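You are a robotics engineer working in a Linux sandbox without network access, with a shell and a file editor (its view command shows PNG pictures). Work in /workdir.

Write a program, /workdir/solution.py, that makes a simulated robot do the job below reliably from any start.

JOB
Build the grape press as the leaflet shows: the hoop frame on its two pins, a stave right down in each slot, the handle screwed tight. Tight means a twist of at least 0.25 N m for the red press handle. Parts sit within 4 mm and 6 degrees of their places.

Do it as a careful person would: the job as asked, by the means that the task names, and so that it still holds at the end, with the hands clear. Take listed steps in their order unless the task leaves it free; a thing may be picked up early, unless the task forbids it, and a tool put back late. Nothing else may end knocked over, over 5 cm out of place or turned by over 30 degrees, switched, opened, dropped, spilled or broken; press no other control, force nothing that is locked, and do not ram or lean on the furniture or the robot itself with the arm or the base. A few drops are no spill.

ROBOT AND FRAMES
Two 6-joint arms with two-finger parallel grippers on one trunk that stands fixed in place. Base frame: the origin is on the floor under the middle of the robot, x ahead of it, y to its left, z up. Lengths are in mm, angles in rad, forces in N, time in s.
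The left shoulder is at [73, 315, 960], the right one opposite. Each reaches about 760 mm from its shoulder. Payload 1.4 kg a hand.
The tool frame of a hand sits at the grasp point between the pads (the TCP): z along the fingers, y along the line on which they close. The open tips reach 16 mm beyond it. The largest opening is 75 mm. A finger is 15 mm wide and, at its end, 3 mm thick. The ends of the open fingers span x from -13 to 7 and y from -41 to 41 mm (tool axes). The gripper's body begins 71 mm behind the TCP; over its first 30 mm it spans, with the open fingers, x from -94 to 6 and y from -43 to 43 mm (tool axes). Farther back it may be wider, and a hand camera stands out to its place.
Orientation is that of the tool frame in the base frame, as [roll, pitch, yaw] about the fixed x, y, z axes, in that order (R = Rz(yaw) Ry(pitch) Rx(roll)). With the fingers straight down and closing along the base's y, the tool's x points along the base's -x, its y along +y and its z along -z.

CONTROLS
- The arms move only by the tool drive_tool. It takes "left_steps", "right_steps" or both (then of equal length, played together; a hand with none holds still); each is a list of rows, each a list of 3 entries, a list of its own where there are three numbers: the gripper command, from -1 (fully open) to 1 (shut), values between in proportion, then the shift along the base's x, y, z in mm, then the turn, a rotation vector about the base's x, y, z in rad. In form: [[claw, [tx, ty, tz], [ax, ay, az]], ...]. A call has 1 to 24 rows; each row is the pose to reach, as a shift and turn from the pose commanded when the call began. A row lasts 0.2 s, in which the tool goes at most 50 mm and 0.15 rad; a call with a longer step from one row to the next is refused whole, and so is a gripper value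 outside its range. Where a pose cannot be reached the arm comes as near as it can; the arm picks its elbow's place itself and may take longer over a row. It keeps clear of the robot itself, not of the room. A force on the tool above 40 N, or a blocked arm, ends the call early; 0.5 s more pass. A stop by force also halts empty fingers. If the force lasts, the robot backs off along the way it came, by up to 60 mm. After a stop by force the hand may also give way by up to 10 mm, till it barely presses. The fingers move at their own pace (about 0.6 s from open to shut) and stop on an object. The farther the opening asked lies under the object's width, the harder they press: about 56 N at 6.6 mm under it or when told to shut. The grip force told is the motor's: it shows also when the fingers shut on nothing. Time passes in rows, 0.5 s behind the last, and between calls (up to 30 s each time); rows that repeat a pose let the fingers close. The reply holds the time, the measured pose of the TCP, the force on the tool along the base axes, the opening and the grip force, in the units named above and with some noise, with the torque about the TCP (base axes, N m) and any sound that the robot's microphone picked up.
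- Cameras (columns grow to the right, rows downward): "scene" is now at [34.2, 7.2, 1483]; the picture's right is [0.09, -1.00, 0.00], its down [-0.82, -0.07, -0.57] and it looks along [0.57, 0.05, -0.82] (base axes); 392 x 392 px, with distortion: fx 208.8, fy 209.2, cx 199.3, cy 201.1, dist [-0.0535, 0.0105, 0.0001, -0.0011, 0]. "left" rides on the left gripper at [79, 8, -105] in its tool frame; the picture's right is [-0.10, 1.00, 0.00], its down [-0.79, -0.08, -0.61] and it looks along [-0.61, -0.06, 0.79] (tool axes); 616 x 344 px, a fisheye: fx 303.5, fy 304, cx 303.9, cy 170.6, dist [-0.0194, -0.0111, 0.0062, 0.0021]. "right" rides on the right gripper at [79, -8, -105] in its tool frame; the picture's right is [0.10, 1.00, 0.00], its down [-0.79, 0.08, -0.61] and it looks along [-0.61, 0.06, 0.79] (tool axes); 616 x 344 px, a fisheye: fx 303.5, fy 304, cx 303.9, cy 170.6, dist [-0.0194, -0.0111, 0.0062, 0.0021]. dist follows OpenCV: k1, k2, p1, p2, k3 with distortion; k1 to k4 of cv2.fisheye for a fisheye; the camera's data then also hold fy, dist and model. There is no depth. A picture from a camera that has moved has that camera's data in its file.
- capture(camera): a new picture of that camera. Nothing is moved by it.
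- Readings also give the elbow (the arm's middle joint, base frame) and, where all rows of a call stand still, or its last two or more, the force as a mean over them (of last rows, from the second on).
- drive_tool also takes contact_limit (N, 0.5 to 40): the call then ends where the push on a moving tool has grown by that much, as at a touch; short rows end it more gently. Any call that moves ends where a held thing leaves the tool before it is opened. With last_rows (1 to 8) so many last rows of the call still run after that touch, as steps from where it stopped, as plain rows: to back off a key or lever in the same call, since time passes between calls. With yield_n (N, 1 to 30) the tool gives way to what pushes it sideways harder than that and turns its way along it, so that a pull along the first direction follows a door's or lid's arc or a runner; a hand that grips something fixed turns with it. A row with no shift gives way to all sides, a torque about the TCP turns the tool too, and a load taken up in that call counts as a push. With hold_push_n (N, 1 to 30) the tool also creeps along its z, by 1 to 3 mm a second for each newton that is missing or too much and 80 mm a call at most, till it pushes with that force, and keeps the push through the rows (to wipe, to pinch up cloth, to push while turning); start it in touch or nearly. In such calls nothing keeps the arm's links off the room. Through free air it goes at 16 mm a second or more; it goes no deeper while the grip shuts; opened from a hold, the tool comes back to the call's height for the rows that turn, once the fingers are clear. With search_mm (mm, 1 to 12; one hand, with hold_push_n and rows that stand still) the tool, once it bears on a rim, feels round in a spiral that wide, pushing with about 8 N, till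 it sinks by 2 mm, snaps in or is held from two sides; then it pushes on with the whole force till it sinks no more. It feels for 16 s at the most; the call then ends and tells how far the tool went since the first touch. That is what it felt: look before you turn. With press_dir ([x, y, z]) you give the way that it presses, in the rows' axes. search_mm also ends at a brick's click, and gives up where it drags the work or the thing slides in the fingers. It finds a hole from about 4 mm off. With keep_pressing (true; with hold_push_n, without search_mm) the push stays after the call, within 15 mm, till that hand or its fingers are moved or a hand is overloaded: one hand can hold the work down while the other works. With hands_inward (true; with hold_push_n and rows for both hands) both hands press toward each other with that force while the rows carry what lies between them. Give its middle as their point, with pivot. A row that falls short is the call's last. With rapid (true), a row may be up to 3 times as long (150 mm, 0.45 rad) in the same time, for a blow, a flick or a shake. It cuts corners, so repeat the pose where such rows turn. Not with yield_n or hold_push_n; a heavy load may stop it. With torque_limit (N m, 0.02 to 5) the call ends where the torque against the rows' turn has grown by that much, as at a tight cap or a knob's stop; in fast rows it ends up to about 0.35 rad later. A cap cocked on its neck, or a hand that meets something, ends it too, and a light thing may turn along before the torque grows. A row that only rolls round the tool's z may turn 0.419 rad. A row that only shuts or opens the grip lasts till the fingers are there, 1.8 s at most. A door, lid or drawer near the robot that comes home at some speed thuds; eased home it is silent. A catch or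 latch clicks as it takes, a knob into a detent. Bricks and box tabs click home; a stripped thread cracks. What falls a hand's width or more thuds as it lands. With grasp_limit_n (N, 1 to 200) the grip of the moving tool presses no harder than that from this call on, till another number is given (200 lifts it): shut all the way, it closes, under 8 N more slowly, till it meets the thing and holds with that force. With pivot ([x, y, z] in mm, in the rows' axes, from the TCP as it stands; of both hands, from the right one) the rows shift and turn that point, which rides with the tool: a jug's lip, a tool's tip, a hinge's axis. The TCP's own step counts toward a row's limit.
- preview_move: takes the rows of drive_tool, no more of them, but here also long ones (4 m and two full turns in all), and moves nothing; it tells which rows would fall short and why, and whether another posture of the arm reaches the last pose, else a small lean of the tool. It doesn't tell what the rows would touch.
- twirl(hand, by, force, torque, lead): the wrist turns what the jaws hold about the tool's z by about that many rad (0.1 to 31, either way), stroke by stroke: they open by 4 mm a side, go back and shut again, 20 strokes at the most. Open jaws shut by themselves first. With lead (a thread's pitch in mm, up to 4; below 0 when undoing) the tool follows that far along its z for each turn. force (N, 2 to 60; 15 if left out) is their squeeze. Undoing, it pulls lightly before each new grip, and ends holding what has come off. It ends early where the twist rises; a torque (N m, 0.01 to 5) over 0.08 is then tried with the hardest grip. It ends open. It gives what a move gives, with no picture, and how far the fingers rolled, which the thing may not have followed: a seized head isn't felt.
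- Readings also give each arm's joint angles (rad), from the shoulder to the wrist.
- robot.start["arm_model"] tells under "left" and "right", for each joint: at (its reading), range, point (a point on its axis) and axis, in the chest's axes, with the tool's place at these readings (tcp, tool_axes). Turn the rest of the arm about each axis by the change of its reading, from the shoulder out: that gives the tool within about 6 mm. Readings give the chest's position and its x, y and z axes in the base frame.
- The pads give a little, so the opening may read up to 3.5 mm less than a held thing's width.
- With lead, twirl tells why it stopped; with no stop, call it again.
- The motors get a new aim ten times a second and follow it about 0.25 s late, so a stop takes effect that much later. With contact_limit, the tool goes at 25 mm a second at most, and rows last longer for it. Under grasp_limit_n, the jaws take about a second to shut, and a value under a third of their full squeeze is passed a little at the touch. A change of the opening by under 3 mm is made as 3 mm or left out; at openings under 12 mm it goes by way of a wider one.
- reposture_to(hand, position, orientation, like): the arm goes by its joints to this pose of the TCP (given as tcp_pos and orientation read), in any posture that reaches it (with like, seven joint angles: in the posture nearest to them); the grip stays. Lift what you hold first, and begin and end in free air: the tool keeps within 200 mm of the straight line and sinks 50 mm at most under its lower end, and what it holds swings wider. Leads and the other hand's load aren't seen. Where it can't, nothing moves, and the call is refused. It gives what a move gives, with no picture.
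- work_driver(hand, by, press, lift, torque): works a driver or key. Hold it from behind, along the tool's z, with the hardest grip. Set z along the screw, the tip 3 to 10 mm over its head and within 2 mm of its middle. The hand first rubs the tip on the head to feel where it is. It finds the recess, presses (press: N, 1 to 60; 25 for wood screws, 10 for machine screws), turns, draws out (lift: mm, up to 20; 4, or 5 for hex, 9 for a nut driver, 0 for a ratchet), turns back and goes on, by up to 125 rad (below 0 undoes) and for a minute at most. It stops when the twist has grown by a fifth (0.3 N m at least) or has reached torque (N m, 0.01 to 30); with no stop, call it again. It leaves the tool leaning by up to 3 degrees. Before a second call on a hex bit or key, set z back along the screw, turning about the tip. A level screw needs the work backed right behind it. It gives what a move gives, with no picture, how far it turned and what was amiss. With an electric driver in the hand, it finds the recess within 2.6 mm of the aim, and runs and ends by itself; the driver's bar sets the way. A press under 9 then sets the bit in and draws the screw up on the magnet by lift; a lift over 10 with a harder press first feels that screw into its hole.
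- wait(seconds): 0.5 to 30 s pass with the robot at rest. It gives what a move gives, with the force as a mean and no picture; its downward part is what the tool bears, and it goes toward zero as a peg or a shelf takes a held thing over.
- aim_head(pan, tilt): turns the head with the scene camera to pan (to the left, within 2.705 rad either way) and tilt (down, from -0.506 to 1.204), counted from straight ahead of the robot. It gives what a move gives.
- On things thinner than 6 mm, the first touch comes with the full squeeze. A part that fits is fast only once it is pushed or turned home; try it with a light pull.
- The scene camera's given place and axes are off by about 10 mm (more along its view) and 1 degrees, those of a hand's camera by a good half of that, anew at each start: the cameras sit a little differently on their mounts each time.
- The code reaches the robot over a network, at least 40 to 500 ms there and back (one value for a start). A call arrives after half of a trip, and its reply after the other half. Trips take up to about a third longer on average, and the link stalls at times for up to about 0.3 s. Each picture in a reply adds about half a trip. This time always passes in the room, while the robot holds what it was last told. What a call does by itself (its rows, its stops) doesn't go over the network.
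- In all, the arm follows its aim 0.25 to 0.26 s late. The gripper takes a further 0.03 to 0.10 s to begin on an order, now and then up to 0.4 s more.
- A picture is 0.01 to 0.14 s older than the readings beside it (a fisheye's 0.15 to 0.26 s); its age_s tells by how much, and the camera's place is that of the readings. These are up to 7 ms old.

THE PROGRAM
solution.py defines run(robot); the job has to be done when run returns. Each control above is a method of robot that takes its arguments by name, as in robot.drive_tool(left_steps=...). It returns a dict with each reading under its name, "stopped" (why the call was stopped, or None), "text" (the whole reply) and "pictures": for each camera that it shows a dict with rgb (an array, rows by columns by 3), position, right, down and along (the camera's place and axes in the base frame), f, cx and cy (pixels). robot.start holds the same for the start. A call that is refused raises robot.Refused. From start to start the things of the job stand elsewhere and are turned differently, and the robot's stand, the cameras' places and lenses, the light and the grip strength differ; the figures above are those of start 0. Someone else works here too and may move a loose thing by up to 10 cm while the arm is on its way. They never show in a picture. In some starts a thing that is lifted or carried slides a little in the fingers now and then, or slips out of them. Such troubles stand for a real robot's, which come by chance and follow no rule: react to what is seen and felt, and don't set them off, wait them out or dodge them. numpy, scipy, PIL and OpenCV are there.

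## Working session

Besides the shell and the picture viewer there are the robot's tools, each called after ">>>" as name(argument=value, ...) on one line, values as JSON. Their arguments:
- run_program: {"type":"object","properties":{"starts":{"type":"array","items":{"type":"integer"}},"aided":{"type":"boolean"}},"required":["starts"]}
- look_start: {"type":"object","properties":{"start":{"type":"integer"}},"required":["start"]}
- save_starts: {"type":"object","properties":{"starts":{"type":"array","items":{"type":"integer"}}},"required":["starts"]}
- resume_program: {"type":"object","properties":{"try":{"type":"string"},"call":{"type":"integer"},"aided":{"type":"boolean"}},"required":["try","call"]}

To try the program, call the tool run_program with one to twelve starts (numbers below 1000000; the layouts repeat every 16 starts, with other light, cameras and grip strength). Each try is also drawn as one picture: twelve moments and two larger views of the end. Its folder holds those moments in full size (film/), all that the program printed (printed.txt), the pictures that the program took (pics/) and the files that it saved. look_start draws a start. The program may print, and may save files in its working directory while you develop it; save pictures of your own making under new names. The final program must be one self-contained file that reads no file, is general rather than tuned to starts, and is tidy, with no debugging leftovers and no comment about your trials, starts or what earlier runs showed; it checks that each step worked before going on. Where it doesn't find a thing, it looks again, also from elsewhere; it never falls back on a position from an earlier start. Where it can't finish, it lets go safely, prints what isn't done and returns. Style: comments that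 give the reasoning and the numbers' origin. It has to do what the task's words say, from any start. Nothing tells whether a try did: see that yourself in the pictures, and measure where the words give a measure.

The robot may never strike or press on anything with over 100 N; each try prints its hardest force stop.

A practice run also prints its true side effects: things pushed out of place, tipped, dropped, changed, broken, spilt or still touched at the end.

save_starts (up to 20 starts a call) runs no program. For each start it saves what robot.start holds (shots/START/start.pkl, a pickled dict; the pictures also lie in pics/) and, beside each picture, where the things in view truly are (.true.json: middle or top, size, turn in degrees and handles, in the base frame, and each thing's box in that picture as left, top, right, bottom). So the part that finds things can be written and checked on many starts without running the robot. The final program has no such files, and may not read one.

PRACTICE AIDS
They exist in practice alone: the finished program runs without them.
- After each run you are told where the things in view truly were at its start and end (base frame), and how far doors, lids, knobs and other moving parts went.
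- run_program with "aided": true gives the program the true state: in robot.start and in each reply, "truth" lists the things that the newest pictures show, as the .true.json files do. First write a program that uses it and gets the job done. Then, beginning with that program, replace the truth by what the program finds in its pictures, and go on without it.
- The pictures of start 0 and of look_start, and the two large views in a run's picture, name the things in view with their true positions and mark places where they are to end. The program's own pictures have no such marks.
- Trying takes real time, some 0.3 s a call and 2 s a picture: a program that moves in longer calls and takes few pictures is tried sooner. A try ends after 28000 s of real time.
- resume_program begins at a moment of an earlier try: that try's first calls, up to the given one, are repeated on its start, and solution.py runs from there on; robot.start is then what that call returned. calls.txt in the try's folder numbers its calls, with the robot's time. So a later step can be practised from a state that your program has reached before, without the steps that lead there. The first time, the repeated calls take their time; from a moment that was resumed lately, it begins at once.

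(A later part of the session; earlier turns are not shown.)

>>> run_program(starts=[364,365,366,367,368,369,370,371,372,373,374,375], aided=true)

```text
start 364: the program ran to its end; ended at 2108 s after 1117 calls; force stops 0; side effects: none; picture: runs/099_start364/film.png
truly, at the start (base frame, mm): grape press base middle [476.0, -50.0, 830.0], turned -90.0 degrees; steel strainer middle [555.0, -268.0, 751.0], turned -88.0 degrees; round pressing board middle [640.0, -463.0, 755.0], turned -24.0 degrees; pressing block middle [659.0, -28.0, 749.0], turned -63.0 degrees; pressing block middle [394.0, -265.0, 749.0], turned -115.0 degrees; pressing block middle [308.0, -72.0, 749.0], turned 93.0 degrees; brass thrust collar middle [678.0, -342.0, 751.0], turned -121.0 degrees; slotted hoop frame middle [554.0, 218.0, 782.0], turned -93.0 degrees; oak stave middle [354.0, 343.0, 802.0], turned -95.0 degrees; oak stave middle [350.0, 302.0, 802.0], turned -95.0 degrees; oak stave middle [347.0, 260.0, 802.0], turned -95.0 degrees; oak stave middle [343.0, 218.0, 802.0], turned -95.0 degrees; oak stave middle [340.0, 176.0, 802.0], turned -95.0 degrees; oak stave middle [336.0, 134.0, 802.0], turned -95.0 degrees; oak stave middle [405.0, 339.0, 802.0], turned -95.0 degrees; oak stave middle [402.0, 297.0, 802.0], turned -95.0 degrees
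truly, at the end (base frame, mm): grape press base middle [412.0, -37.0, 830.0], turned -94.0 degrees; round pressing board middle [422.0, -38.0, 811.0], turned 31.0 degrees; pressing block middle [424.0, -36.0, 871.0], turned -77.0 degrees; pressing block middle [424.0, -37.0, 835.0], turned -91.0 degrees; pressing block middle [424.0, -39.0, 853.0], turned -5.0 degrees; brass thrust collar middle [424.0, -37.0, 891.0], turned -81.0 degrees; slotted hoop frame middle [423.0, -38.0, 816.0], turned -94.0 degrees; oak stave middle [479.0, -75.0, 832.0], turned -124.0 degrees; oak stave middle [484.0, -8.0, 832.0], turned -64.0 degrees; oak stave middle [427.0, 30.0, 832.0], turned 176.0 degrees; oak stave middle [366.0, 0.0, 832.0], turned -124.0 degrees; oak stave middle [362.0, -67.0, 832.0], turned -64.0 degrees; oak stave middle [453.0, -99.0, 832.0], turned -154.0 degrees; oak stave middle [491.0, -42.0, 832.0], turned -94.0 degrees; oak stave middle [461.0, 19.0, 832.0], turned -34.0 degrees; oak stave middle [393.0, 23.0, 832.0], turned -154.0 degrees
spoil True -24
spoil True 17
handle tight: the top block has turned under the handle
handle tight: the top block has turned under the handle
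handle tight: the top block has turned under the handle
handle tight: the top block has turned under the handle
handle tight: the top block has turned under the handle
handle tight: the top block has turned under the handle
handle tight: the top block has turned under the handle
handle tight: the top block has turned under the handle
guments): job.withdraw(); raise RuntimeError('gave up ' + name)
                                                               ^^^^^^^^^^^^^^^^^^^^^^^^^^^^^^^^^^^^^
RuntimeError: gave up handle tight

start 365: the program ran to its end; ended at 1510 s after 779 calls; force stops 0; side effects: none; picture: runs/099_start365/film.png
truly, at the start (base frame, mm): grape press base middle [530.0, 59.0, 830.0], turned -93.0 degrees; steel strainer middle [606.0, -188.0, 751.0], turned 96.0 degrees; round pressing board middle [595.0, -357.0, 755.0], turned -180.0 degrees; pressing block middle [483.0, -143.0, 749.0], turned -92.0 degrees; pressing block middle [396.0, -157.0, 749.0], turned -73.0 degrees; pressing block middle [313.0, -83.0, 749.0], turned -95.0 degrees; brass thrust collar middle [355.0, -254.0, 751.0], turned 13.0 degrees; slotted hoop frame middle [565.0, 329.0, 782.0], turned -91.0 degrees; oak stave middle [321.0, 440.0, 802.0], turned -87.0 degrees; oak stave middle [324.0, 398.0, 802.0], turned -87.0 degrees; oak stave middle [326.0, 356.0, 802.0], turned -87.0 degrees; oak stave middle [328.0, 314.0, 802.0], turned -87.0 degrees; oak stave middle [331.0, 272.0, 802.0], turned -87.0 degrees; oak stave middle [333.0, 230.0, 802.0], turned -87.0 degrees; oak stave middle [373.0, 443.0, 802.0], turned -87.0 degrees; oak stave middle [375.0, 401.0, 802.0], turned -87.0 degrees
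truly, at the end (base frame, mm): grape press base middle [448.0, 38.0, 830.0], turned -93.0 degrees; round pressing board middle [460.0, 38.0, 811.0], turned -134.0 degrees; pressing block middle [458.0, 37.0, 835.0], turned -93.0 degrees; pressing block middle [458.0, 39.0, 871.0], turned -93.0 degrees; pressing block middle [458.0, 37.0, 853.0], turned -6.0 degrees; brass thrust collar middle [458.0, 39.0, 891.0], turned 48.0 degrees; slotted hoop frame middle [459.0, 38.0, 816.0], turned -93.0 degrees; oak stave middle [455.0, -30.0, 832.0], turned 177.0 degrees; oak stave middle [515.0, 1.0, 832.0], turned -123.0 degrees; oak stave middle [520.0, 69.0, 832.0], turned 117.0 degrees; oak stave middle [463.0, 106.0, 832.0], turned -3.0 degrees; oak stave middle [402.0, 76.0, 832.0], turned -123.0 degrees; oak stave middle [398.0, 8.0, 832.0], turned -63.0 degrees; oak stave middle [489.0, -23.0, 832.0], turned -153.0 degrees; oak stave middle [526.0, 34.0, 832.0], turned -93.0 degrees; oak stave middle [496.0, 95.0, 832.0], turned 147.0 degrees
spoil True -24
The press is built.

start 366: the program ran to its end; ended at 1890 s after 987 calls; force stops 0; side effects: none; picture: runs/099_start366/film.png
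truly, at the start (base frame, mm): grape press base middle [432.0, 37.0, 830.0], turned -93.0 degrees; steel strainer middle [542.0, -160.0, 751.0], turned -82.0 degrees; round pressing board middle [545.0, -349.0, 755.0], turned -174.0 degrees; pressing block middle [409.0, -160.0, 749.0], turned -84.0 degrees; pressing block middle [321.0, -154.0, 749.0], turned -82.0 degrees; pressing block middle [402.0, -280.0, 749.0], turned -168.0 degrees; brass thrust collar middle [361.0, -407.0, 751.0], turned -58.0 degrees; slotted hoop frame middle [501.0, 317.0, 782.0], turned -92.0 degrees; oak stave middle [263.0, 455.0, 802.0], turned -77.0 degrees; oak stave middle [272.0, 414.0, 802.0], turned -77.0 degrees; oak stave middle [281.0, 374.0, 802.0], turned -77.0 degrees; oak stave middle [291.0, 333.0, 802.0], turned -77.0 degrees; oak stave middle [300.0, 292.0, 802.0], turned -77.0 degrees; oak stave middle [309.0, 251.0, 802.0], turned -77.0 degrees; oak stave middle [314.0, 467.0, 802.0], turned -77.0 degrees; oak stave middle [323.0, 426.0, 802.0], turned -77.0 degrees
truly, at the end (base frame, mm): grape press base middle [433.0, 36.0, 830.0], turned -94.0 degrees; pressing block middle [443.0, 35.0, 835.0], turned -94.0 degrees; pressing block middle [444.0, 36.0, 853.0], turned -4.0 degrees; pressing block middle [444.0, 34.0, 871.0], turned -110.0 degrees; brass thrust collar middle [444.0, 34.0, 891.0], turned -21.0 degrees; slotted hoop frame middle [445.0, 36.0, 816.0], turned 86.0 degrees; oak stave middle [440.0, -32.0, 832.0], turned 176.0 degrees; oak stave middle [501.0, -3.0, 832.0], turned -124.0 degrees; oak stave middle [505.0, 65.0, 832.0], turned 116.0 degrees; oak stave middle [450.0, 104.0, 832.0], turned -4.0 degrees; oak stave middle [388.0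, 74.0, 832.0], turned -124.0 degrees; oak stave middle [384.0, 6.0, 832.0], turned -64.0 degrees; oak stave middle [474.0, -26.0, 832.0], turned -154.0 degrees; oak stave middle [512.0, 31.0, 832.0], turned -94.0 degrees; oak stave middle [482.0, 92.0, 832.0], turned 146.0 degrees; oak stave middle [415.0, 96.0, 832.0], turned -154.0 degrees
spoil True 24
spoil True -17
handle tight: the top block has turned under the handle
handle tight: the top block has turned under the handle
handle tight: the top block has turned under the handle
handle tight: the top block has turned under the handle
handle tight: the top block has turned under the handle
handle tight: the top block has turned under the handle
handle tight: the top block has turned under the handle
handle tight: the top block has turned under the handle
guments): job.withdraw(); raise RuntimeError('gave up ' + name)
                                                               ^^^^^^^^^^^^^^^^^^^^^^^^^^^^^^^^^^^^^
RuntimeError: gave up handle tight

start 367: the program ran to its end; ended at 1568 s after 741 calls; force stops 0; side effects: none; picture: runs/099_start367/film.png
truly, at the start (base frame, mm): grape press base middle [520.0, 97.0, 830.0], turned -96.0 degrees; steel strainer middle [633.0, -109.0, 751.0], turned -96.0 degrees; round pressing board middle [665.0, -349.0, 755.0], turned 72.0 degrees; pressing block middle [552.0, -234.0, 749.0], turned -172.0 degrees; pressing block middle [496.0, -93.0, 749.0], turned -127.0 degrees; pressing block middle [389.0, -116.0, 749.0], turned -73.0 degrees; brass thrust collar middle [386.0, -243.0, 751.0], turned 110.0 degrees; slotted hoop frame middle [605.0, 374.0, 782.0], turned -96.0 degrees; oak stave middle [385.0, 529.0, 802.0],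 turned -88.0 degrees; oak stave middle [387.0, 487.0, 802.0], turned -88.0 degrees; oak stave middle [388.0, 445.0, 802.0], turned -88.0 degrees; oak stave middle [389.0, 403.0, 802.0], turned -88.0 degrees; oak stave middle [390.0, 361.0, 802.0], turned -88.0 degrees; oak stave middle [391.0, 319.0, 802.0], turned -88.0 degrees; oak stave middle [437.0, 530.0, 802.0], turned -88.0 degrees; oak stave middle [439.0, 488.0, 802.0], turned -88.0 degrees
truly, at the end (base frame, mm): grape press base middle [430.0, 75.0, 830.0], turned -94.0 degrees; pressing block middle [441.0, 74.0, 871.0], turned -93.0 degrees; pressing block middle [439.0, 75.0, 835.0], turned -93.0 degrees; pressing block middle [440.0, 75.0, 853.0], turned -4.0 degrees; brass thrust collar middle [440.0, 73.0, 891.0], turned 140.0 degrees; slotted hoop frame middle [441.0, 75.0, 816.0], turned -94.0 degrees; oak stave middle [436.0, 6.0, 832.0], turned 176.0 degrees; oak stave middle [497.0, 36.0, 832.0], turned -124.0 degrees; oak stave middle [502.0, 104.0, 832.0], turned -64.0 degrees; oak stave middle [446.0, 143.0, 832.0], turned 176.0 degrees; oak stave middle [385.0, 113.0, 832.0], turned -124.0 degrees; oak stave middle [379.0, 45.0, 832.0], turned -64.0 degrees; oak stave middle [470.0, 13.0, 832.0], turned -154.0 degrees; oak stave middle [508.0, 69.0, 832.0], turned -94.0 degrees; oak stave middle [479.0, 131.0, 832.0], turned 146.0 degrees; oak stave middle [411.0, 136.0, 832.0], turned -154.0 degrees
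frame: the frame is not in the fingers as it was
spoil True 11
handle: stopped in row 9 (right hand): the held thing left the tool; the commanded pose is now the measured one
handle: the handle does not lie as it seemed to
handle: no grip gets a upturned handle to its place
handle: no grip gets a upturned handle to its place
handle: no grip gets a upturned handle to its place
handle: no grip gets a upturned handle to its place
handle: no grip gets a upturned handle to its place
handle: no grip gets a upturned handle to its place
ep, arguments): job.withdraw(); raise RuntimeError('gave up ' + name)
                                                               ^^^^^^^^^^^^^^^^^^^^^^^^^^^^^^^^^^^^^
RuntimeError: gave up handle

start 368: the program ran to its end; ended at 1612 s after 799 calls; force stops 0; side effects: none; picture: runs/099_start368/film.png
truly, at the start (base frame, mm): grape press base middle [635.0, 61.0, 830.0], turned -88.0 degrees; steel strainer middle [707.0, -171.0, 751.0], turned -100.0 degrees; round pressing board middle [751.0, -352.0, 755.0], turned 110.0 degrees; pressing block middle [510.0, -376.0, 749.0], turned 18.0 degrees; pressing block middle [412.0, 48.0, 749.0], turned -118.0 degrees; pressing block middle [496.0, -135.0, 749.0], turned 86.0 degrees; brass thrust collar middle [557.0, -173.0, 751.0], turned 102.0 degrees; slotted hoop frame middle [629.0, 327.0, 782.0], turned -104.0 degrees; oak stave middle [435.0, 449.0, 802.0], turned -93.0 degrees; oak stave middle [432.0, 407.0, 802.0], turned -93.0 degrees; oak stave middle [430.0, 365.0, 802.0], turned -93.0 degrees; oak stave middle [428.0, 323.0, 802.0], turned -93.0 degrees; oak stave middle [425.0, 281.0, 802.0], turned -93.0 degrees; oak stave middle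 [423.0, 239.0, 802.0], turned -93.0 degrees; oak stave middle [487.0, 446.0, 802.0], turned -93.0 degrees; oak stave middle [484.0, 404.0, 802.0], turned -93.0 degrees
truly, at the end (base frame, mm): grape press base middle [492.0, 46.0, 830.0], turned -85.0 degrees; steel strainer middle [501.0, 47.0, 785.0], turned -88.0 degrees; round pressing board middle [503.0, 48.0, 811.0], turned 148.0 degrees; pressing block middle [503.0, 46.0, 853.0], turned 5.0 degrees; pressing block middle [503.0, 46.0, 871.0], turned -86.0 degrees; pressing block middle [504.0, 47.0, 835.0], turned 96.0 degrees; brass thrust collar middle [502.0, 48.0, 891.0], turned 114.0 degrees; slotted hoop frame middle [503.0, 48.0, 816.0], turned -85.0 degrees; oak stave middle [508.0, -20.0, 832.0], turned -174.0 degrees; oak stave middle [564.0, 19.0, 832.0], turned -115.0 degrees; oak stave middle [558.0, 87.0, 832.0], turned 125.0 degrees; oak stave middle [497.0, 115.0, 832.0], turned -175.0 degrees; oak stave middle [441.0, 77.0, 832.0], turned -115.0 degrees; oak stave middle [447.0, 9.0, 832.0], turned -55.0 degrees; oak stave middle [541.0, -8.0, 832.0], turned -145.0 degrees; oak stave middle [570.0, 54.0, 832.0], turned -85.0 degrees
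spoil True -24
The press is built.

start 369: the program ran to its end; ended at 506 s after 247 calls; force stops 0; side effects: none; picture: runs/099_start369/film.png
truly, at the start (base frame, mm): grape press base middle [658.0, 88.0, 830.0], turned -86.0 degrees; steel strainer middle [754.0, -110.0, 751.0], turned -83.0 degrees; round pressing board middle [732.0, -276.0, 755.0], turned -52.0 degrees; pressing block middle [621.0, -101.0, 749.0], turned -72.0 degrees; pressing block middle [521.0, -101.0, 749.0], turned -100.0 degrees; pressing block middle [456.0, -93.0, 749.0], turned 81.0 degrees; brass thrust collar middle [569.0, -322.0, 751.0], turned -170.0 degrees; slotted hoop frame middle [694.0, 389.0, 782.0], turned -69.0 degrees; oak stave middle [468.0, 490.0, 802.0], turned -86.0 degrees; oak stave middle [471.0, 448.0, 802.0], turned -86.0 degrees; oak stave middle [474.0, 406.0, 802.0], turned -86.0 degrees; oak stave middle [477.0, 364.0, 802.0], turned -86.0 degrees; oak stave middle [480.0, 322.0, 802.0], turned -86.0 degrees; oak stave middle [483.0, 280.0, 802.0], turned -86.0 degrees; oak stave middle [519.0, 493.0, 802.0], turned -86.0 degrees; oak stave middle [523.0, 452.0, 802.0], turned -86.0 degrees
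truly, at the end (base frame, mm): grape press base middle [529.0, 123.0, 830.0], turned -88.0 degrees; steel strainer middle [754.0, -110.0, 751.0], turned -83.0 degrees; round pressing board middle [508.0, -476.0, 755.0], turned -73.0 degrees; pressing block middle [621.0, -101.0, 749.0], turned -72.0 degrees; pressing block middle [521.0, -101.0, 749.0], turned -100.0 degrees; pressing block middle [456.0, -93.0, 749.0], turned 81.0 degrees; brass thrust collar middle [569.0, -322.0, 751.0], turned -170.0 degrees; slotted hoop frame middle [694.0, 389.0, 782.0], turned -69.0 degrees; oak stave middle [467.0, 493.0, 802.0], turned -85.0 degrees; oak stave middle [470.0, 451.0, 802.0], turned -85.0 degrees; oak stave middle [474.0, 409.0, 802.0], turned -85.0 degrees; oak stave middle [477.0, 368.0, 802.0], turned -85.0 degrees; oak stave middle [480.0, 326.0, 802.0], turned -85.0 degrees; oak stave middle [483.0, 284.0, 802.0], turned -85.0 degrees; oak stave middle [519.0, 497.0, 802.0], turned -86.0 degrees; oak stave middle [522.0, 455.0, 802.0], turned -86.0 degrees
strainer: no grip gets a strainer to its place
strainer: no grip gets a strainer to its place
strainer: no grip gets a strainer to its place
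strainer: no grip gets a strainer to its place
strainer: no grip gets a strainer to its place
strainer: no grip gets a strainer to its place
strainer: no grip gets a strainer to its place
strainer: no grip gets a strainer to its place
, arguments): job.withdraw(); raise RuntimeError('gave up ' + name)
                                                               ^^^^^^^^^^^^^^^^^^^^^^^^^^^^^^^^^^^^^
RuntimeError: gave up strainer

start 370: the program ran to its end; ended at 1907 s after 990 calls; force stops 0; side effects: none; picture: runs/099_start370/film.png
truly, at the start (base frame, mm): grape press base middle [494.0, 52.0, 830.0], turned -96.0 degrees; steel strainer middle [563.0, -190.0, 751.0], turned -117.0 degrees; round pressing board middle [544.0, -385.0, 755.0], turned 178.0 degrees; pressing block middle [306.0, 70.0, 749.0], turned -83.0 degrees; pressing block middle [443.0, -150.0, 749.0], turned -101.0 degrees; pressing block middle [308.0, -155.0, 749.0], turned -89.0 degrees; brass thrust collar middle [406.0, -384.0, 751.0], turned -57.0 degrees; slotted hoop frame middle [544.0, 310.0, 782.0], turned -98.0 degrees; oak stave middle [340.0, 461.0, 802.0], turned -92.0 degrees; oak stave middle [338.0, 419.0, 802.0], turned -92.0 degrees; oak stave middle [337.0, 377.0, 802.0], turned -92.0 degrees; oak stave middle [335.0, 335.0, 802.0], turned -92.0 degrees; oak stave middle [334.0, 293.0, 802.0], turned -92.0 degrees; oak stave middle [332.0, 251.0, 802.0], turned -92.0 degrees; oak stave middle [392.0, 459.0, 802.0], turned -92.0 degrees; oak stave middle [390.0, 417.0, 802.0], turned -92.0 degrees
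truly, at the end (base frame, mm): grape press base middle [432.0, 39.0, 830.0], turned -97.0 degrees; pressing block middle [442.0, 38.0, 871.0], turned -113.0 degrees; pressing block middle [441.0, 36.0, 835.0], turned -98.0 degrees; pressing block middle [442.0, 36.0, 853.0], turned -7.0 degrees; brass thrust collar middle [442.0, 36.0, 891.0], turned -25.0 degrees; slotted hoop frame middle [442.0, 38.0, 816.0], turned 83.0 degrees; oak stave middle [434.0, -29.0, 832.0], turned 173.0 degrees; oak stave middle [497.0, -2.0, 832.0], turned -127.0 degrees; oak stave middle [505.0, 65.0, 832.0], turned 113.0 degrees; oak stave middle [451.0, 106.0, 832.0], turned 173.0 degrees; oak stave middle [388.0, 78.0, 832.0], turned -127.0 degrees; oak stave middle [380.0, 11.0, 832.0], turned -67.0 degrees; oak stave middle [469.0, -25.0, 832.0], turned -157.0 degrees; oak stave middle [510.0, 30.0, 832.0], turned -97.0 degrees; oak stave middle [483.0, 93.0, 832.0], turned 143.0 degrees; oak stave middle [416.0, 101.0, 832.0], turned -157.0 degrees
stave 4: stopped in row 6 (left hand): the held thing left the tool; the commanded pose is now the measured one
spoil True 24
handle: stopped in row 6 (right hand): the held thing left the tool; the commanded pose is now the measured one
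spoil True -17
handle tight: the handle did not stand up to the push
handle tight: the top block has turned under the handle
handle tight: the top block has turned under the handle
handle tight: the top block has turned under the handle
handle tight: the top block has turned under the handle
handle tight: the top block has turned under the handle
handle tight: the top block has turned under the handle
handle tight: the top block has turned under the handle
guments): job.withdraw(); raise RuntimeError('gave up ' + name)
                                                               ^^^^^^^^^^^^^^^^^^^^^^^^^^^^^^^^^^^^^
RuntimeError: gave up handle tight

start 371: the program ran to its end; ended at 2141 s after 1068 calls; force stops 0; side effects: none; picture: runs/099_start371/film.png
truly, at the start (base frame, mm): grape press base middle [573.0, 50.0, 830.0], turned -92.0 degrees; steel strainer middle [632.0, -168.0, 751.0], turned -90.0 degrees; round pressing board middle [674.0, -317.0, 755.0], turned -89.0 degrees; pressing block middle [736.0, -188.0, 749.0], turned -96.0 degrees; pressing block middle [544.0, -409.0, 749.0], turned -111.0 degrees; pressing block middle [455.0, -247.0, 749.0], turned -3.0 degrees; brass thrust collar middle [522.0, -111.0, 751.0], turned -147.0 degrees; slotted hoop frame middle [664.0, 348.0, 782.0], turned -75.0 degrees; oak stave middle [413.0, 473.0, 802.0], turned -85.0 degrees; oak stave middle [417.0, 431.0, 802.0], turned -85.0 degrees; oak stave middle [420.0, 390.0, 802.0], turned -85.0 degrees; oak stave middle [424.0, 348.0, 802.0], turned -85.0 degrees; oak stave middle [427.0, 306.0, 802.0], turned -85.0 degrees; oak stave middle [431.0, 264.0, 802.0], turned -85.0 degrees; oak stave middle [465.0, 478.0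, 802.0], turned -85.0 degrees; oak stave middle [469.0, 436.0, 802.0], turned -85.0 degrees
truly, at the end (base frame, mm): grape press base middle [482.0, 52.0, 830.0], turned -93.0 degrees; pressing block middle [494.0, 53.0, 871.0], turned -80.0 degrees; pressing block middle [491.0, 52.0, 853.0], turned 175.0 degrees; pressing block middle [491.0, 52.0, 835.0], turned 88.0 degrees; brass thrust collar middle [493.0, 53.0, 891.0], turned -114.0 degrees; slotted hoop frame middle [493.0, 52.0, 816.0], turned -93.0 degrees; oak stave middle [490.0, -15.0, 832.0], turned 177.0 degrees; oak stave middle [550.0, 16.0, 832.0], turned -123.0 degrees; oak stave middle [553.0, 83.0, 832.0], turned -62.0 degrees; oak stave middle [496.0, 120.0, 832.0], turned 177.0 degrees; oak stave middle [435.0, 89.0, 832.0], turned -123.0 degrees; oak stave middle [432.0, 22.0, 832.0], turned -63.0 degrees; oak stave middle [523.0, -8.0, 832.0], turned -153.0 degrees; oak stave middle [560.0, 49.0, 832.0], turned -93.0 degrees; oak stave middle [530.0, 109.0, 832.0], turned 147.0 degrees; oak stave middle [461.0, 113.0, 832.0], turned -153.0 degrees
spoil True -24
spoil True 17
handle tight: the top block has turned under the handle
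handle tight: the top block has turned under the handle
handle tight: the top block has turned under the handle
handle tight: the top block has turned under the handle
handle tight: the top block has turned under the handle
handle tight: the top block has turned under the handle
handle tight: the top block has turned under the handle
handle tight: the top block has turned under the handle
guments): job.withdraw(); raise RuntimeError('gave up ' + name)
                                                               ^^^^^^^^^^^^^^^^^^^^^^^^^^^^^^^^^^^^^
RuntimeError: gave up handle tight

start 372: the program ran to its end; ended at 2051 s after 1038 calls; force stops 0; side effects: none; picture: runs/099_start372/film.png
truly, at the start (base frame, mm): grape press base middle [486.0, 107.0, 830.0], turned -86.0 degrees; steel strainer middle [620.0, -127.0, 751.0], turned -91.0 degrees; round pressing board middle [624.0, -309.0, 755.0], turned -78.0 degrees; pressing block middle [452.0, -318.0, 749.0], turned -40.0 degrees; pressing block middle [426.0, -90.0, 749.0], turned -104.0 degrees; pressing block middle [343.0, -77.0, 749.0], turned -91.0 degrees; brass thrust collar middle [427.0, -196.0, 751.0], turned 65.0 degrees; slotted hoop frame middle [503.0, 393.0, 782.0], turned -92.0 degrees; oak stave middle [321.0, 510.0, 802.0], turned -90.0 degrees; oak stave middle [321.0, 468.0, 802.0], turned -90.0 degrees; oak stave middle [321.0, 426.0, 802.0], turned -90.0 degrees; oak stave middle [321.0, 384.0, 802.0], turned -90.0 degrees; oak stave middle [321.0, 342.0, 802.0], turned -90.0 degrees; oak stave middle [321.0, 300.0, 802.0], turned -90.0 degrees; oak stave middle [373.0, 510.0, 802.0], turned -90.0 degrees; oak stave middle [373.0, 468.0, 802.0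], turned -90.0 degrees
truly, at the end (base frame, mm): grape press base middle [412.0, 88.0, 830.0], turned -85.0 degrees; round pressing board middle [422.0, 88.0, 811.0], turned -30.0 degrees; pressing block middle [424.0, 90.0, 871.0], turned 83.0 degrees; pressing block middle [422.0, 89.0, 835.0], turned -84.0 degrees; pressing block middle [421.0, 90.0, 853.0], turned 10.0 degrees; brass thrust collar middle [423.0, 89.0, 891.0], turned 80.0 degrees; slotted hoop frame middle [423.0, 89.0, 816.0], turned -85.0 degrees; oak stave middle [485.0, 61.0, 832.0], turned -115.0 degrees; oak stave middle [478.0, 129.0, 832.0], turned 125.0 degrees; oak stave middle [417.0, 157.0, 832.0], turned -175.0 degrees; oak stave middle [361.0, 117.0, 832.0], turned -115.0 degrees; oak stave middle [368.0, 50.0, 832.0], turned -55.0 degrees; oak stave middle [463.0, 34.0, 832.0], turned -145.0 degrees; oak stave middle [490.0, 96.0, 832.0], turned -85.0 degrees; oak stave middle [451.0, 151.0, 832.0], turned 155.0 degrees; oak stave middle [384.0, 145.0, 832.0], turned -144.0 degrees
spoil True 11
spoil True -17
handle tight: the top block has turned under the handle
handle tight: the top block has turned under the handle
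handle tight: the top block has turned under the handle
handle tight: the top block has turned under the handle
handle tight: the top block has turned under the handle
handle tight: the top block has turned under the handle
handle tight: the top block has turned under the handle
handle tight: the top block has turned under the handle
guments): job.withdraw(); raise RuntimeError('gave up ' + name)
                                                               ^^^^^^^^^^^^^^^^^^^^^^^^^^^^^^^^^^^^^
RuntimeError: gave up handle tight

start 373: the program ran to its end; ended at 1578 s after 793 calls; force stops 0; side effects: none; picture: runs/099_start373/film.png
truly, at the start (base frame, mm): grape press base middle [570.0, 1.0, 830.0], turned -180.0 degrees; steel strainer middle [619.0, -247.0, 751.0], turned 168.0 degrees; round pressing board middle [706.0, -440.0, 755.0], turned 52.0 degrees; pressing block middle [517.0, -194.0, 749.0], turned -92.0 degrees; pressing block middle [452.0, -208.0, 749.0], turned -85.0 degrees; pressing block middle [367.0, -199.0, 749.0], turned -76.0 degrees; brass thrust collar middle [408.0, -81.0, 751.0], turned 113.0 degrees; slotted hoop frame middle [604.0, 275.0, 782.0], turned -79.0 degrees; oak stave middle [417.0, 380.0, 802.0], turned -91.0 degrees; oak stave middle [417.0, 338.0, 802.0], turned -91.0 degrees; oak stave middle [417.0, 296.0, 802.0], turned -91.0 degrees; oak stave middle [416.0, 254.0, 802.0], turned -91.0 degrees; oak stave middle [416.0, 212.0, 802.0], turned -91.0 degrees; oak stave middle [415.0, 170.0, 802.0], turned -91.0 degrees; oak stave middle [469.0, 380.0, 802.0], turned -91.0 degrees; oak stave middle [469.0, 338.0, 802.0], turned -91.0 degrees
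truly, at the end (base frame, mm): grape press base middle [447.0, 0.0, 830.0], turned 177.0 degrees; steel strainer middle [445.0, -11.0, 785.0], turned -156.0 degrees; round pressing board middle [445.0, -11.0, 811.0], turned 89.0 degrees; pressing block middle [445.0, -12.0, 835.0], turned 180.0 degrees; pressing block middle [445.0, -11.0, 853.0], turned -93.0 degrees; pressing block middle [446.0, -9.0, 871.0], turned -4.0 degrees; brass thrust collar middle [445.0, -9.0, 891.0], turned 115.0 degrees; slotted hoop frame middle [446.0, -10.0, 816.0], turned 177.0 degrees; oak stave middle [378.0, -6.0, 832.0], turned -93.0 degrees; oak stave middle [408.0, -67.0, 832.0], turned 147.0 degrees; oak stave middle [476.0, -70.0, 832.0], turned -153.0 degrees; oak stave middle [513.0, -14.0, 832.0], turned -93.0 degrees; oak stave middle [483.0, 47.0, 832.0], turned -33.0 degrees; oak stave middle [415.0, 51.0, 832.0], turned -153.0 degrees; oak stave middle [385.0, -41.0, 832.0], turned 117.0 degrees; oak stave middle [442.0, -78.0, 832.0], turned 176.0 degrees
spoil True 24
spoil False -17
The press is built.

start 374: the program ran to its end; ended at 1786 s after 768 calls; force stops 0; side effects: none; picture: runs/099_start374/film.png
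truly, at the start (base frame, mm): grape press base middle [479.0, 3.0, 830.0], turned -87.0 degrees; steel strainer middle [622.0, -216.0, 751.0], turned -93.0 degrees; round pressing board middle [600.0, -350.0, 755.0], turned -90.0 degrees; pressing block middle [745.0, -374.0, 749.0], turned 125.0 degrees; pressing block middle [382.0, -182.0, 749.0], turned -94.0 degrees; pressing block middle [448.0, -310.0, 749.0], turned -82.0 degrees; brass thrust collar middle [515.0, -209.0, 751.0], turned 67.0 degrees; slotted hoop frame middle [566.0, 287.0, 782.0], turned -96.0 degrees; oak stave middle [371.0, 402.0, 802.0], turned -90.0 degrees; oak stave middle [371.0, 360.0, 802.0], turned -90.0 degrees; oak stave middle [371.0, 318.0, 802.0], turned -90.0 degrees; oak stave middle [371.0, 276.0, 802.0], turned -90.0 degrees; oak stave middle [371.0, 234.0, 802.0], turned -90.0 degrees; oak stave middle [371.0, 192.0, 802.0], turned -90.0 degrees; oak stave middle [423.0, 402.0, 802.0], turned -90.0 degrees; oak stave middle [423.0, 360.0, 802.0], turned -90.0 degrees
truly, at the end (base frame, mm): grape press base middle [445.0, -1.0, 830.0], turned -86.0 degrees; steel strainer middle [455.0, 0.0, 785.0], turned -70.0 degrees; round pressing board middle [455.0, -1.0, 811.0], turned -54.0 degrees; pressing block middle [456.0, 1.0, 871.0], turned -86.0 degrees; pressing block middle [455.0, -1.0, 835.0], turned -84.0 degrees; pressing block middle [456.0, 1.0, 853.0], turned 2.0 degrees; brass thrust collar middle [455.0, 1.0, 891.0], turned 98.0 degrees; slotted hoop frame middle [456.0, 0.0, 816.0], turned 94.0 degrees; oak stave middle [461.0, -68.0, 832.0], turned -176.0 degrees; oak stave middle [517.0, -30.0, 832.0], turned -116.0 degrees; oak stave middle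 [512.0, 38.0, 832.0], turned 124.0 degrees; oak stave middle [451.0, 67.0, 832.0], turned -176.0 degrees; oak stave middle [395.0, 29.0, 832.0], turned -116.0 degrees; oak stave middle [399.0, -38.0, 832.0], turned -55.0 degrees; oak stave middle [494.0, -56.0, 832.0], turned -146.0 degrees; oak stave middle [523.0, 5.0, 832.0], turned -86.0 degrees
spoil True -24
The press is built.

start 375: the program ran to its end; ended at 2044 s after 1077 calls; force stops 6, the hardest at 58 N; side effects: none; picture: runs/099_start375/film.png
truly, at the start (base frame, mm): grape press base middle [408.0, 57.0, 830.0], turned -88.0 degrees; steel strainer middle [536.0, -158.0, 751.0], turned 174.0 degrees; round pressing board middle [484.0, -389.0, 755.0], turned 129.0 degrees; pressing block middle [418.0, -136.0, 749.0], turned -83.0 degrees; pressing block middle [342.0, -186.0, 749.0], turned -107.0 degrees; pressing block middle [258.0, -170.0, 749.0], turned 64.0 degrees; brass thrust collar middle [456.0, -264.0, 751.0], turned -69.0 degrees; slotted hoop frame middle [490.0, 339.0, 782.0], turned -97.0 degrees; oak stave middle [263.0, 443.0, 802.0], turned -81.0 degrees; oak stave middle [269.0, 402.0, 802.0], turned -81.0 degrees; oak stave middle [276.0, 360.0, 802.0], turned -81.0 degrees; oak stave middle [282.0, 319.0, 802.0], turned -81.0 degrees; oak stave middle [288.0, 277.0, 802.0], turned -81.0 degrees; oak stave middle [295.0, 236.0, 802.0], turned -81.0 degrees; oak stave middle [315.0, 451.0, 802.0], turned -81.0 degrees; oak stave middle [321.0, 410.0, 802.0], turned -81.0 degrees
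truly, at the end (base frame, mm): grape press base middle [410.0, 56.0, 830.0], turned -90.0 degrees; pressing block middle [421.0, 55.0, 835.0], turned -89.0 degrees; pressing block middle [421.0, 55.0, 853.0], turned -179.0 degrees; pressing block middle [423.0, 57.0, 871.0], turned 108.0 degrees; brass thrust collar middle [423.0, 57.0, 891.0], turned -11.0 degrees; slotted hoop frame middle [422.0, 57.0, 816.0], turned -90.0 degrees; oak stave middle [422.0, -11.0, 832.0], turned -180.0 degrees; oak stave middle [481.0, 23.0, 832.0], turned -120.0 degrees; oak stave middle [480.0, 91.0, 832.0], turned -60.0 degrees; oak stave middle [421.0, 125.0, 832.0], turned -180.0 degrees; oak stave middle [362.0, 90.0, 832.0], turned -120.0 degrees; oak stave middle [363.0, 22.0, 832.0], turned -60.0 degrees; oak stave middle [456.0, -2.0, 832.0], turned -150.0 degrees; oak stave middle [490.0, 57.0, 832.0], turned -90.0 degrees; oak stave middle [455.0, 116.0, 832.0], turned 150.0 degrees; oak stave middle [387.0, 115.0, 832.0], turned -150.0 degrees
spoil True -11
spoil True 17
handle tight: the top block has turned under the handle
handle tight: stopped in row 1 (left hand): the force on the tool passed its limit at 40 N (the readings are from after the stop); the commanded pose is now the measured one
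handle tight: stopped in row 1 (left hand): the force on the tool passed its limit at 40 N (the readings are from after the stop); the commanded pose is now the measured one
handle tight: the top block has turned under the handle
handle tight: stopped in row 2 (left hand): the force on the tool passed its limit at 58 N (the readings are from after the stop); the commanded pose is now the measured one
handle tight: the top block has turned under the handle
handle tight: stopped in row 2 (left hand): the force on the tool passed its limit at 55 N (the readings are from after the stop); the commanded pose is now the measured one
handle tight: stopped in row 1 (left hand): the force on the tool passed its limit at 40 N (the readings are from after the stop); the commanded pose is now the measured one
guments): job.withdraw(); raise RuntimeError('gave up ' + name)
                                                               ^^^^^^^^^^^^^^^^^^^^^^^^^^^^^^^^^^^^^
RuntimeError: gave up handle tight
```

```bash
cd /workdir && cp solution.py /tmp/dev_099.py && cp /tmp/solution_096.py solution.py && for d in runs/099_start*; do echo == $d; sed -n '/===== 22 /,$p' $d/log.txt | grep -E "TURN|SPOIL|PRINT|=====|touch None" | cut -c8-70 | sed 's/^c[0-9]* //; s/===== //' | tr '\n' '|'; echo; done
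```

```text
== runs/099_start364
22 collar|23 spoil|SPOIL True -24.064227395494576|24 blocks in line|TURN z122 seen -24.0 true -24|TURN z104 seen -4.7 true -4|touch None|TURN z122 seen -0.3 true 0|TURN z104 seen 8.5 true 9|touch None|TURN z122 seen 7.9 true 8|TURN z104 seen 9.5 true 9|TURN z122 seen -2.3 true -2|TURN z104 seen -0.5 true -1|25 handle|26 spoil|SPOIL True 17.188733853924695|27 handle tight|TURN z122 seen 17.3 true 18|touch None|PRINT handle tight: the top block has turned under the han|TURN z122 seen 17.4 true 17|touch None|PRINT handle tight: the top block has turned under the han|TURN z122 seen 17.2 true 17|touch None|PRINT handle tight: the top block has turned under the han|TURN z122 seen 17.5 true 17|touch None|PRINT handle tight: the top block has turned under the han|TURN z122 seen 17.1 true 17|touch None|PRINT handle tight: the top block has turned under the ha|TURN z122 seen 16.9 true 18|touch None|PRINT handle tight: the top block has turned under the ha|TURN z122 seen 16.8 true 17|touch None|PRINT handle tight: the top block has turned under the ha|TURN z122 seen 16.5 true 17|touch None|PRINT handle tight: the top block has turned under the ha|FAIL|
== runs/099_start365
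22 collar|23 spoil|SPOIL True -24.064227395494576|24 blocks in line|TURN z122 seen -22.4 true -23|TURN z104 seen -2.1 true -4|TURN z122 seen 0.2 true 1|TURN z104 seen -2.5 true -3|25 handle|26 handle tight|TURN z122 seen -0.0 true 0|end|PRINT The press is built.|
== runs/099_start366
22 collar|23 spoil|SPOIL True 24.064227395494576|24 blocks in line|TURN z122 seen 23.8 true 24|TURN z104 seen 1.2 true 1|TURN z122 seen 0.2 true -1|TURN z104 seen -0.2 true -1|25 handle|26 spoil|SPOIL True -17.188733853924695|27 handle tight|TURN z122 seen -17.3 true -17|touch None|PRINT handle tight: the top block has turned under the han|TURN z122 seen -17.4 true -17|touch None|PRINT handle tight: the top block has turned under the han|TURN z122 seen -17.5 true -17|PRINT handle tight: the top block has turned under the han|TURN z122 seen -17.2 true -17|touch None|PRINT handle tight: the top block has turned under the han|TURN z122 seen -17.3 true -17|PRINT handle tight: the top block has turned under the han|TURN z122 seen -16.9 true -17|PRINT handle tight: the top block has turned under the han|TURN z122 seen -16.3 true -16|PRINT handle tight: the top block has turned under the han|TURN z122 seen -16.5 true -17|PRINT handle tight: the top block has turned under the han|FAIL|
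== runs/099_start367
22 collar|23 spoil|SPOIL True 11.459155902616466|24 blocks in line|TURN z122 seen 11.1 true 11|TURN z104 seen 1.0 true 1|TURN z122 seen 1.8 true 1|TURN z104 seen 0.2 true 0|25 handle|PRINT handle: stopped in row 9 (right hand): the held thin|PRINT handle: the handle does not lie as it seemed to|PRINT handle: no grip gets a upturned handle to its place|PRINT handle: no grip gets a upturned handle to its place|PRINT handle: no grip gets a upturned handle to its place|PRINT handle: no grip gets a upturned handle to its place|PRINT handle: no grip gets a upturned handle to its place|PRINT handle: no grip gets a upturned handle to its place|FAIL|
== runs/099_start368
22 collar|23 spoil|SPOIL True -24.064227395494576|24 blocks in line|TURN z122 seen -22.4 true -23|TURN z104 seen 0.6 true 0|TURN z122 seen -0.3 true 0|TURN z104 seen 0.7 true 1|25 handle|26 handle tight|TURN z122 seen -1.1 true -1|end|PRINT The press is built.|
== runs/099_start369

== runs/099_start370
22 collar|23 spoil|SPOIL True 24.064227395494576|24 blocks in line|TURN z122 seen 24.7 true 25|TURN z104 seen 2.3 true 2|TURN z122 seen 1.7 true 2|TURN z104 seen 1.0 true 1|25 handle|PRINT handle: stopped in row 6 (right hand): the held thin|26 spoil|SPOIL True -17.188733853924695|27 handle tight|PRINT handle tight: the handle did not stand up to the pus|TURN z122 seen -16.1 true -16|touch None|PRINT handle tight: the top block has turned under the han|TURN z122 seen -16.5 true -16|touch None|PRINT handle tight: the top block has turned under the han|TURN z122 seen -16.6 true -17|touch None|PRINT handle tight: the top block has turned under the han|TURN z122 seen -16.8 true -17|touch None|PRINT handle tight: the top block has turned under the han|TURN z122 seen -17.0 true -17|touch None|PRINT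 handle tight: the top block has turned under the han|TURN z122 seen -17.3 true -16|touch None|PRINT handle tight: the top block has turned under the han|TURN z122 seen -17.4 true -16|touch None|PRINT handle tight: the top block has turned under the han|FAIL|
== runs/099_start371
22 collar|23 spoil|SPOIL True -24.064227395494576|24 blocks in line|TURN z122 seen -21.8 true -22|TURN z104 seen -2.8 true -4|TURN z122 seen -0.7 true -1|TURN z104 seen -2.9 true -3|25 handle|26 spoil|SPOIL True 17.188733853924695|27 handle tight|TURN z122 seen 16.8 true 18|PRINT handle tight: the top block has turned under the han|TURN z122 seen 16.3 true 17|PRINT handle tight: the top block has turned under the han|TURN z122 seen 16.0 true 16|PRINT handle tight: the top block has turned under the han|TURN z122 seen 15.2 true 15|PRINT handle tight: the top block has turned under the han|TURN z122 seen 14.7 true 15|PRINT handle tight: the top block has turned under the han|TURN z122 seen 13.6 true 15|PRINT handle tight: the top block has turned under the han|TURN z122 seen 13.3 true 14|PRINT handle tight: the top block has turned under the ha|TURN z122 seen 12.3 true 13|PRINT handle tight: the top block has turned under the ha|FAIL|
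== runs/099_start372
22 collar|23 spoil|SPOIL True 11.459155902616466|24 blocks in line|TURN z122 seen 12.0 true 12|TURN z104 seen 4.0 true 3|TURN z122 seen 2.1 true 1|TURN z104 seen 3.2 true 3|25 handle|26 spoil|SPOIL True -17.188733853924695|27 handle tight|TURN z122 seen -15.7 true -16|PRINT handle tight: the top block has turned under the han|TURN z122 seen -15.7 true -16|PRINT handle tight: the top block has turned under the han|TURN z122 seen -15.2 true -15|PRINT handle tight: the top block has turned under the han|TURN z122 seen -14.8 true -15|PRINT handle tight: the top block has turned under the han|TURN z122 seen -14.3 true -15|PRINT handle tight: the top block has turned under the han|TURN z122 seen -14.0 true -14|PRINT handle tight: the top block has turned under the han|TURN z122 seen -13.9 true -13|PRINT handle tight: the top block has turned under the han|TURN z122 seen -13.5 true -13|PRINT handle tight: the top block has turned under the ha|FAIL|
== runs/099_start373
22 collar|23 spoil|SPOIL True 24.064227395494576|24 blocks in line|TURN z122 seen 23.1 true 24|TURN z104 seen 1.3 true 1|TURN z122 seen -1.1 true -1|TURN z104 seen 0.1 true 0|25 handle|26 spoil|touch None|SPOIL False -17.188733853924695|27 handle tight|TURN z122 seen -2.0 true -1|end|PRINT The press is built.|
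== runs/099_start374
22 collar|23 spoil|SPOIL True -24.064227395494576|24 blocks in line|TURN z122 seen -25.0 true -24|TURN z104 seen -3.4 true -3|TURN z122 seen -0.1 true 1|TURN z104 seen -1.8 true -2|25 handle|26 handle tight|TURN z122 seen -0.3 true 0|end|PRINT The press is built.|
== runs/099_start375
22 collar|23 spoil|SPOIL True -11.459155902616466|24 blocks in line|TURN z122 seen -10.7 true -10|TURN z104 seen -0.6 true -1|TURN z122 seen -1.6 true -1|TURN z104 seen -0.1 true -1|25 handle|26 spoil|SPOIL True 17.188733853924695|27 handle tight|TURN z122 seen 17.7 true 19|touch None|PRINT handle tight: the top block has turned under the han|TURN z122 seen 17.6 true 18|PRINT handle tight: stopped in row 1 (left hand): the forc|TURN z122 seen 17.5 true 18|PRINT handle tight: stopped in row 1 (left hand): the forc|TURN z122 seen 17.4 true 18|PRINT handle tight: the top block has turned under the han|TURN z122 seen 17.2 true 18|PRINT handle tight: stopped in row 2 (left hand): the forc|TURN z122 seen 17.2 true 17|PRINT handle tight: the top block has turned under the han|TURN z122 seen 17.1 true 18|PRINT handle tight: stopped in row 2 (left hand): the for|TURN z122 seen 16.9 true 18|PRINT handle tight: stopped in row 1 (left hand): the for|FAIL|
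```

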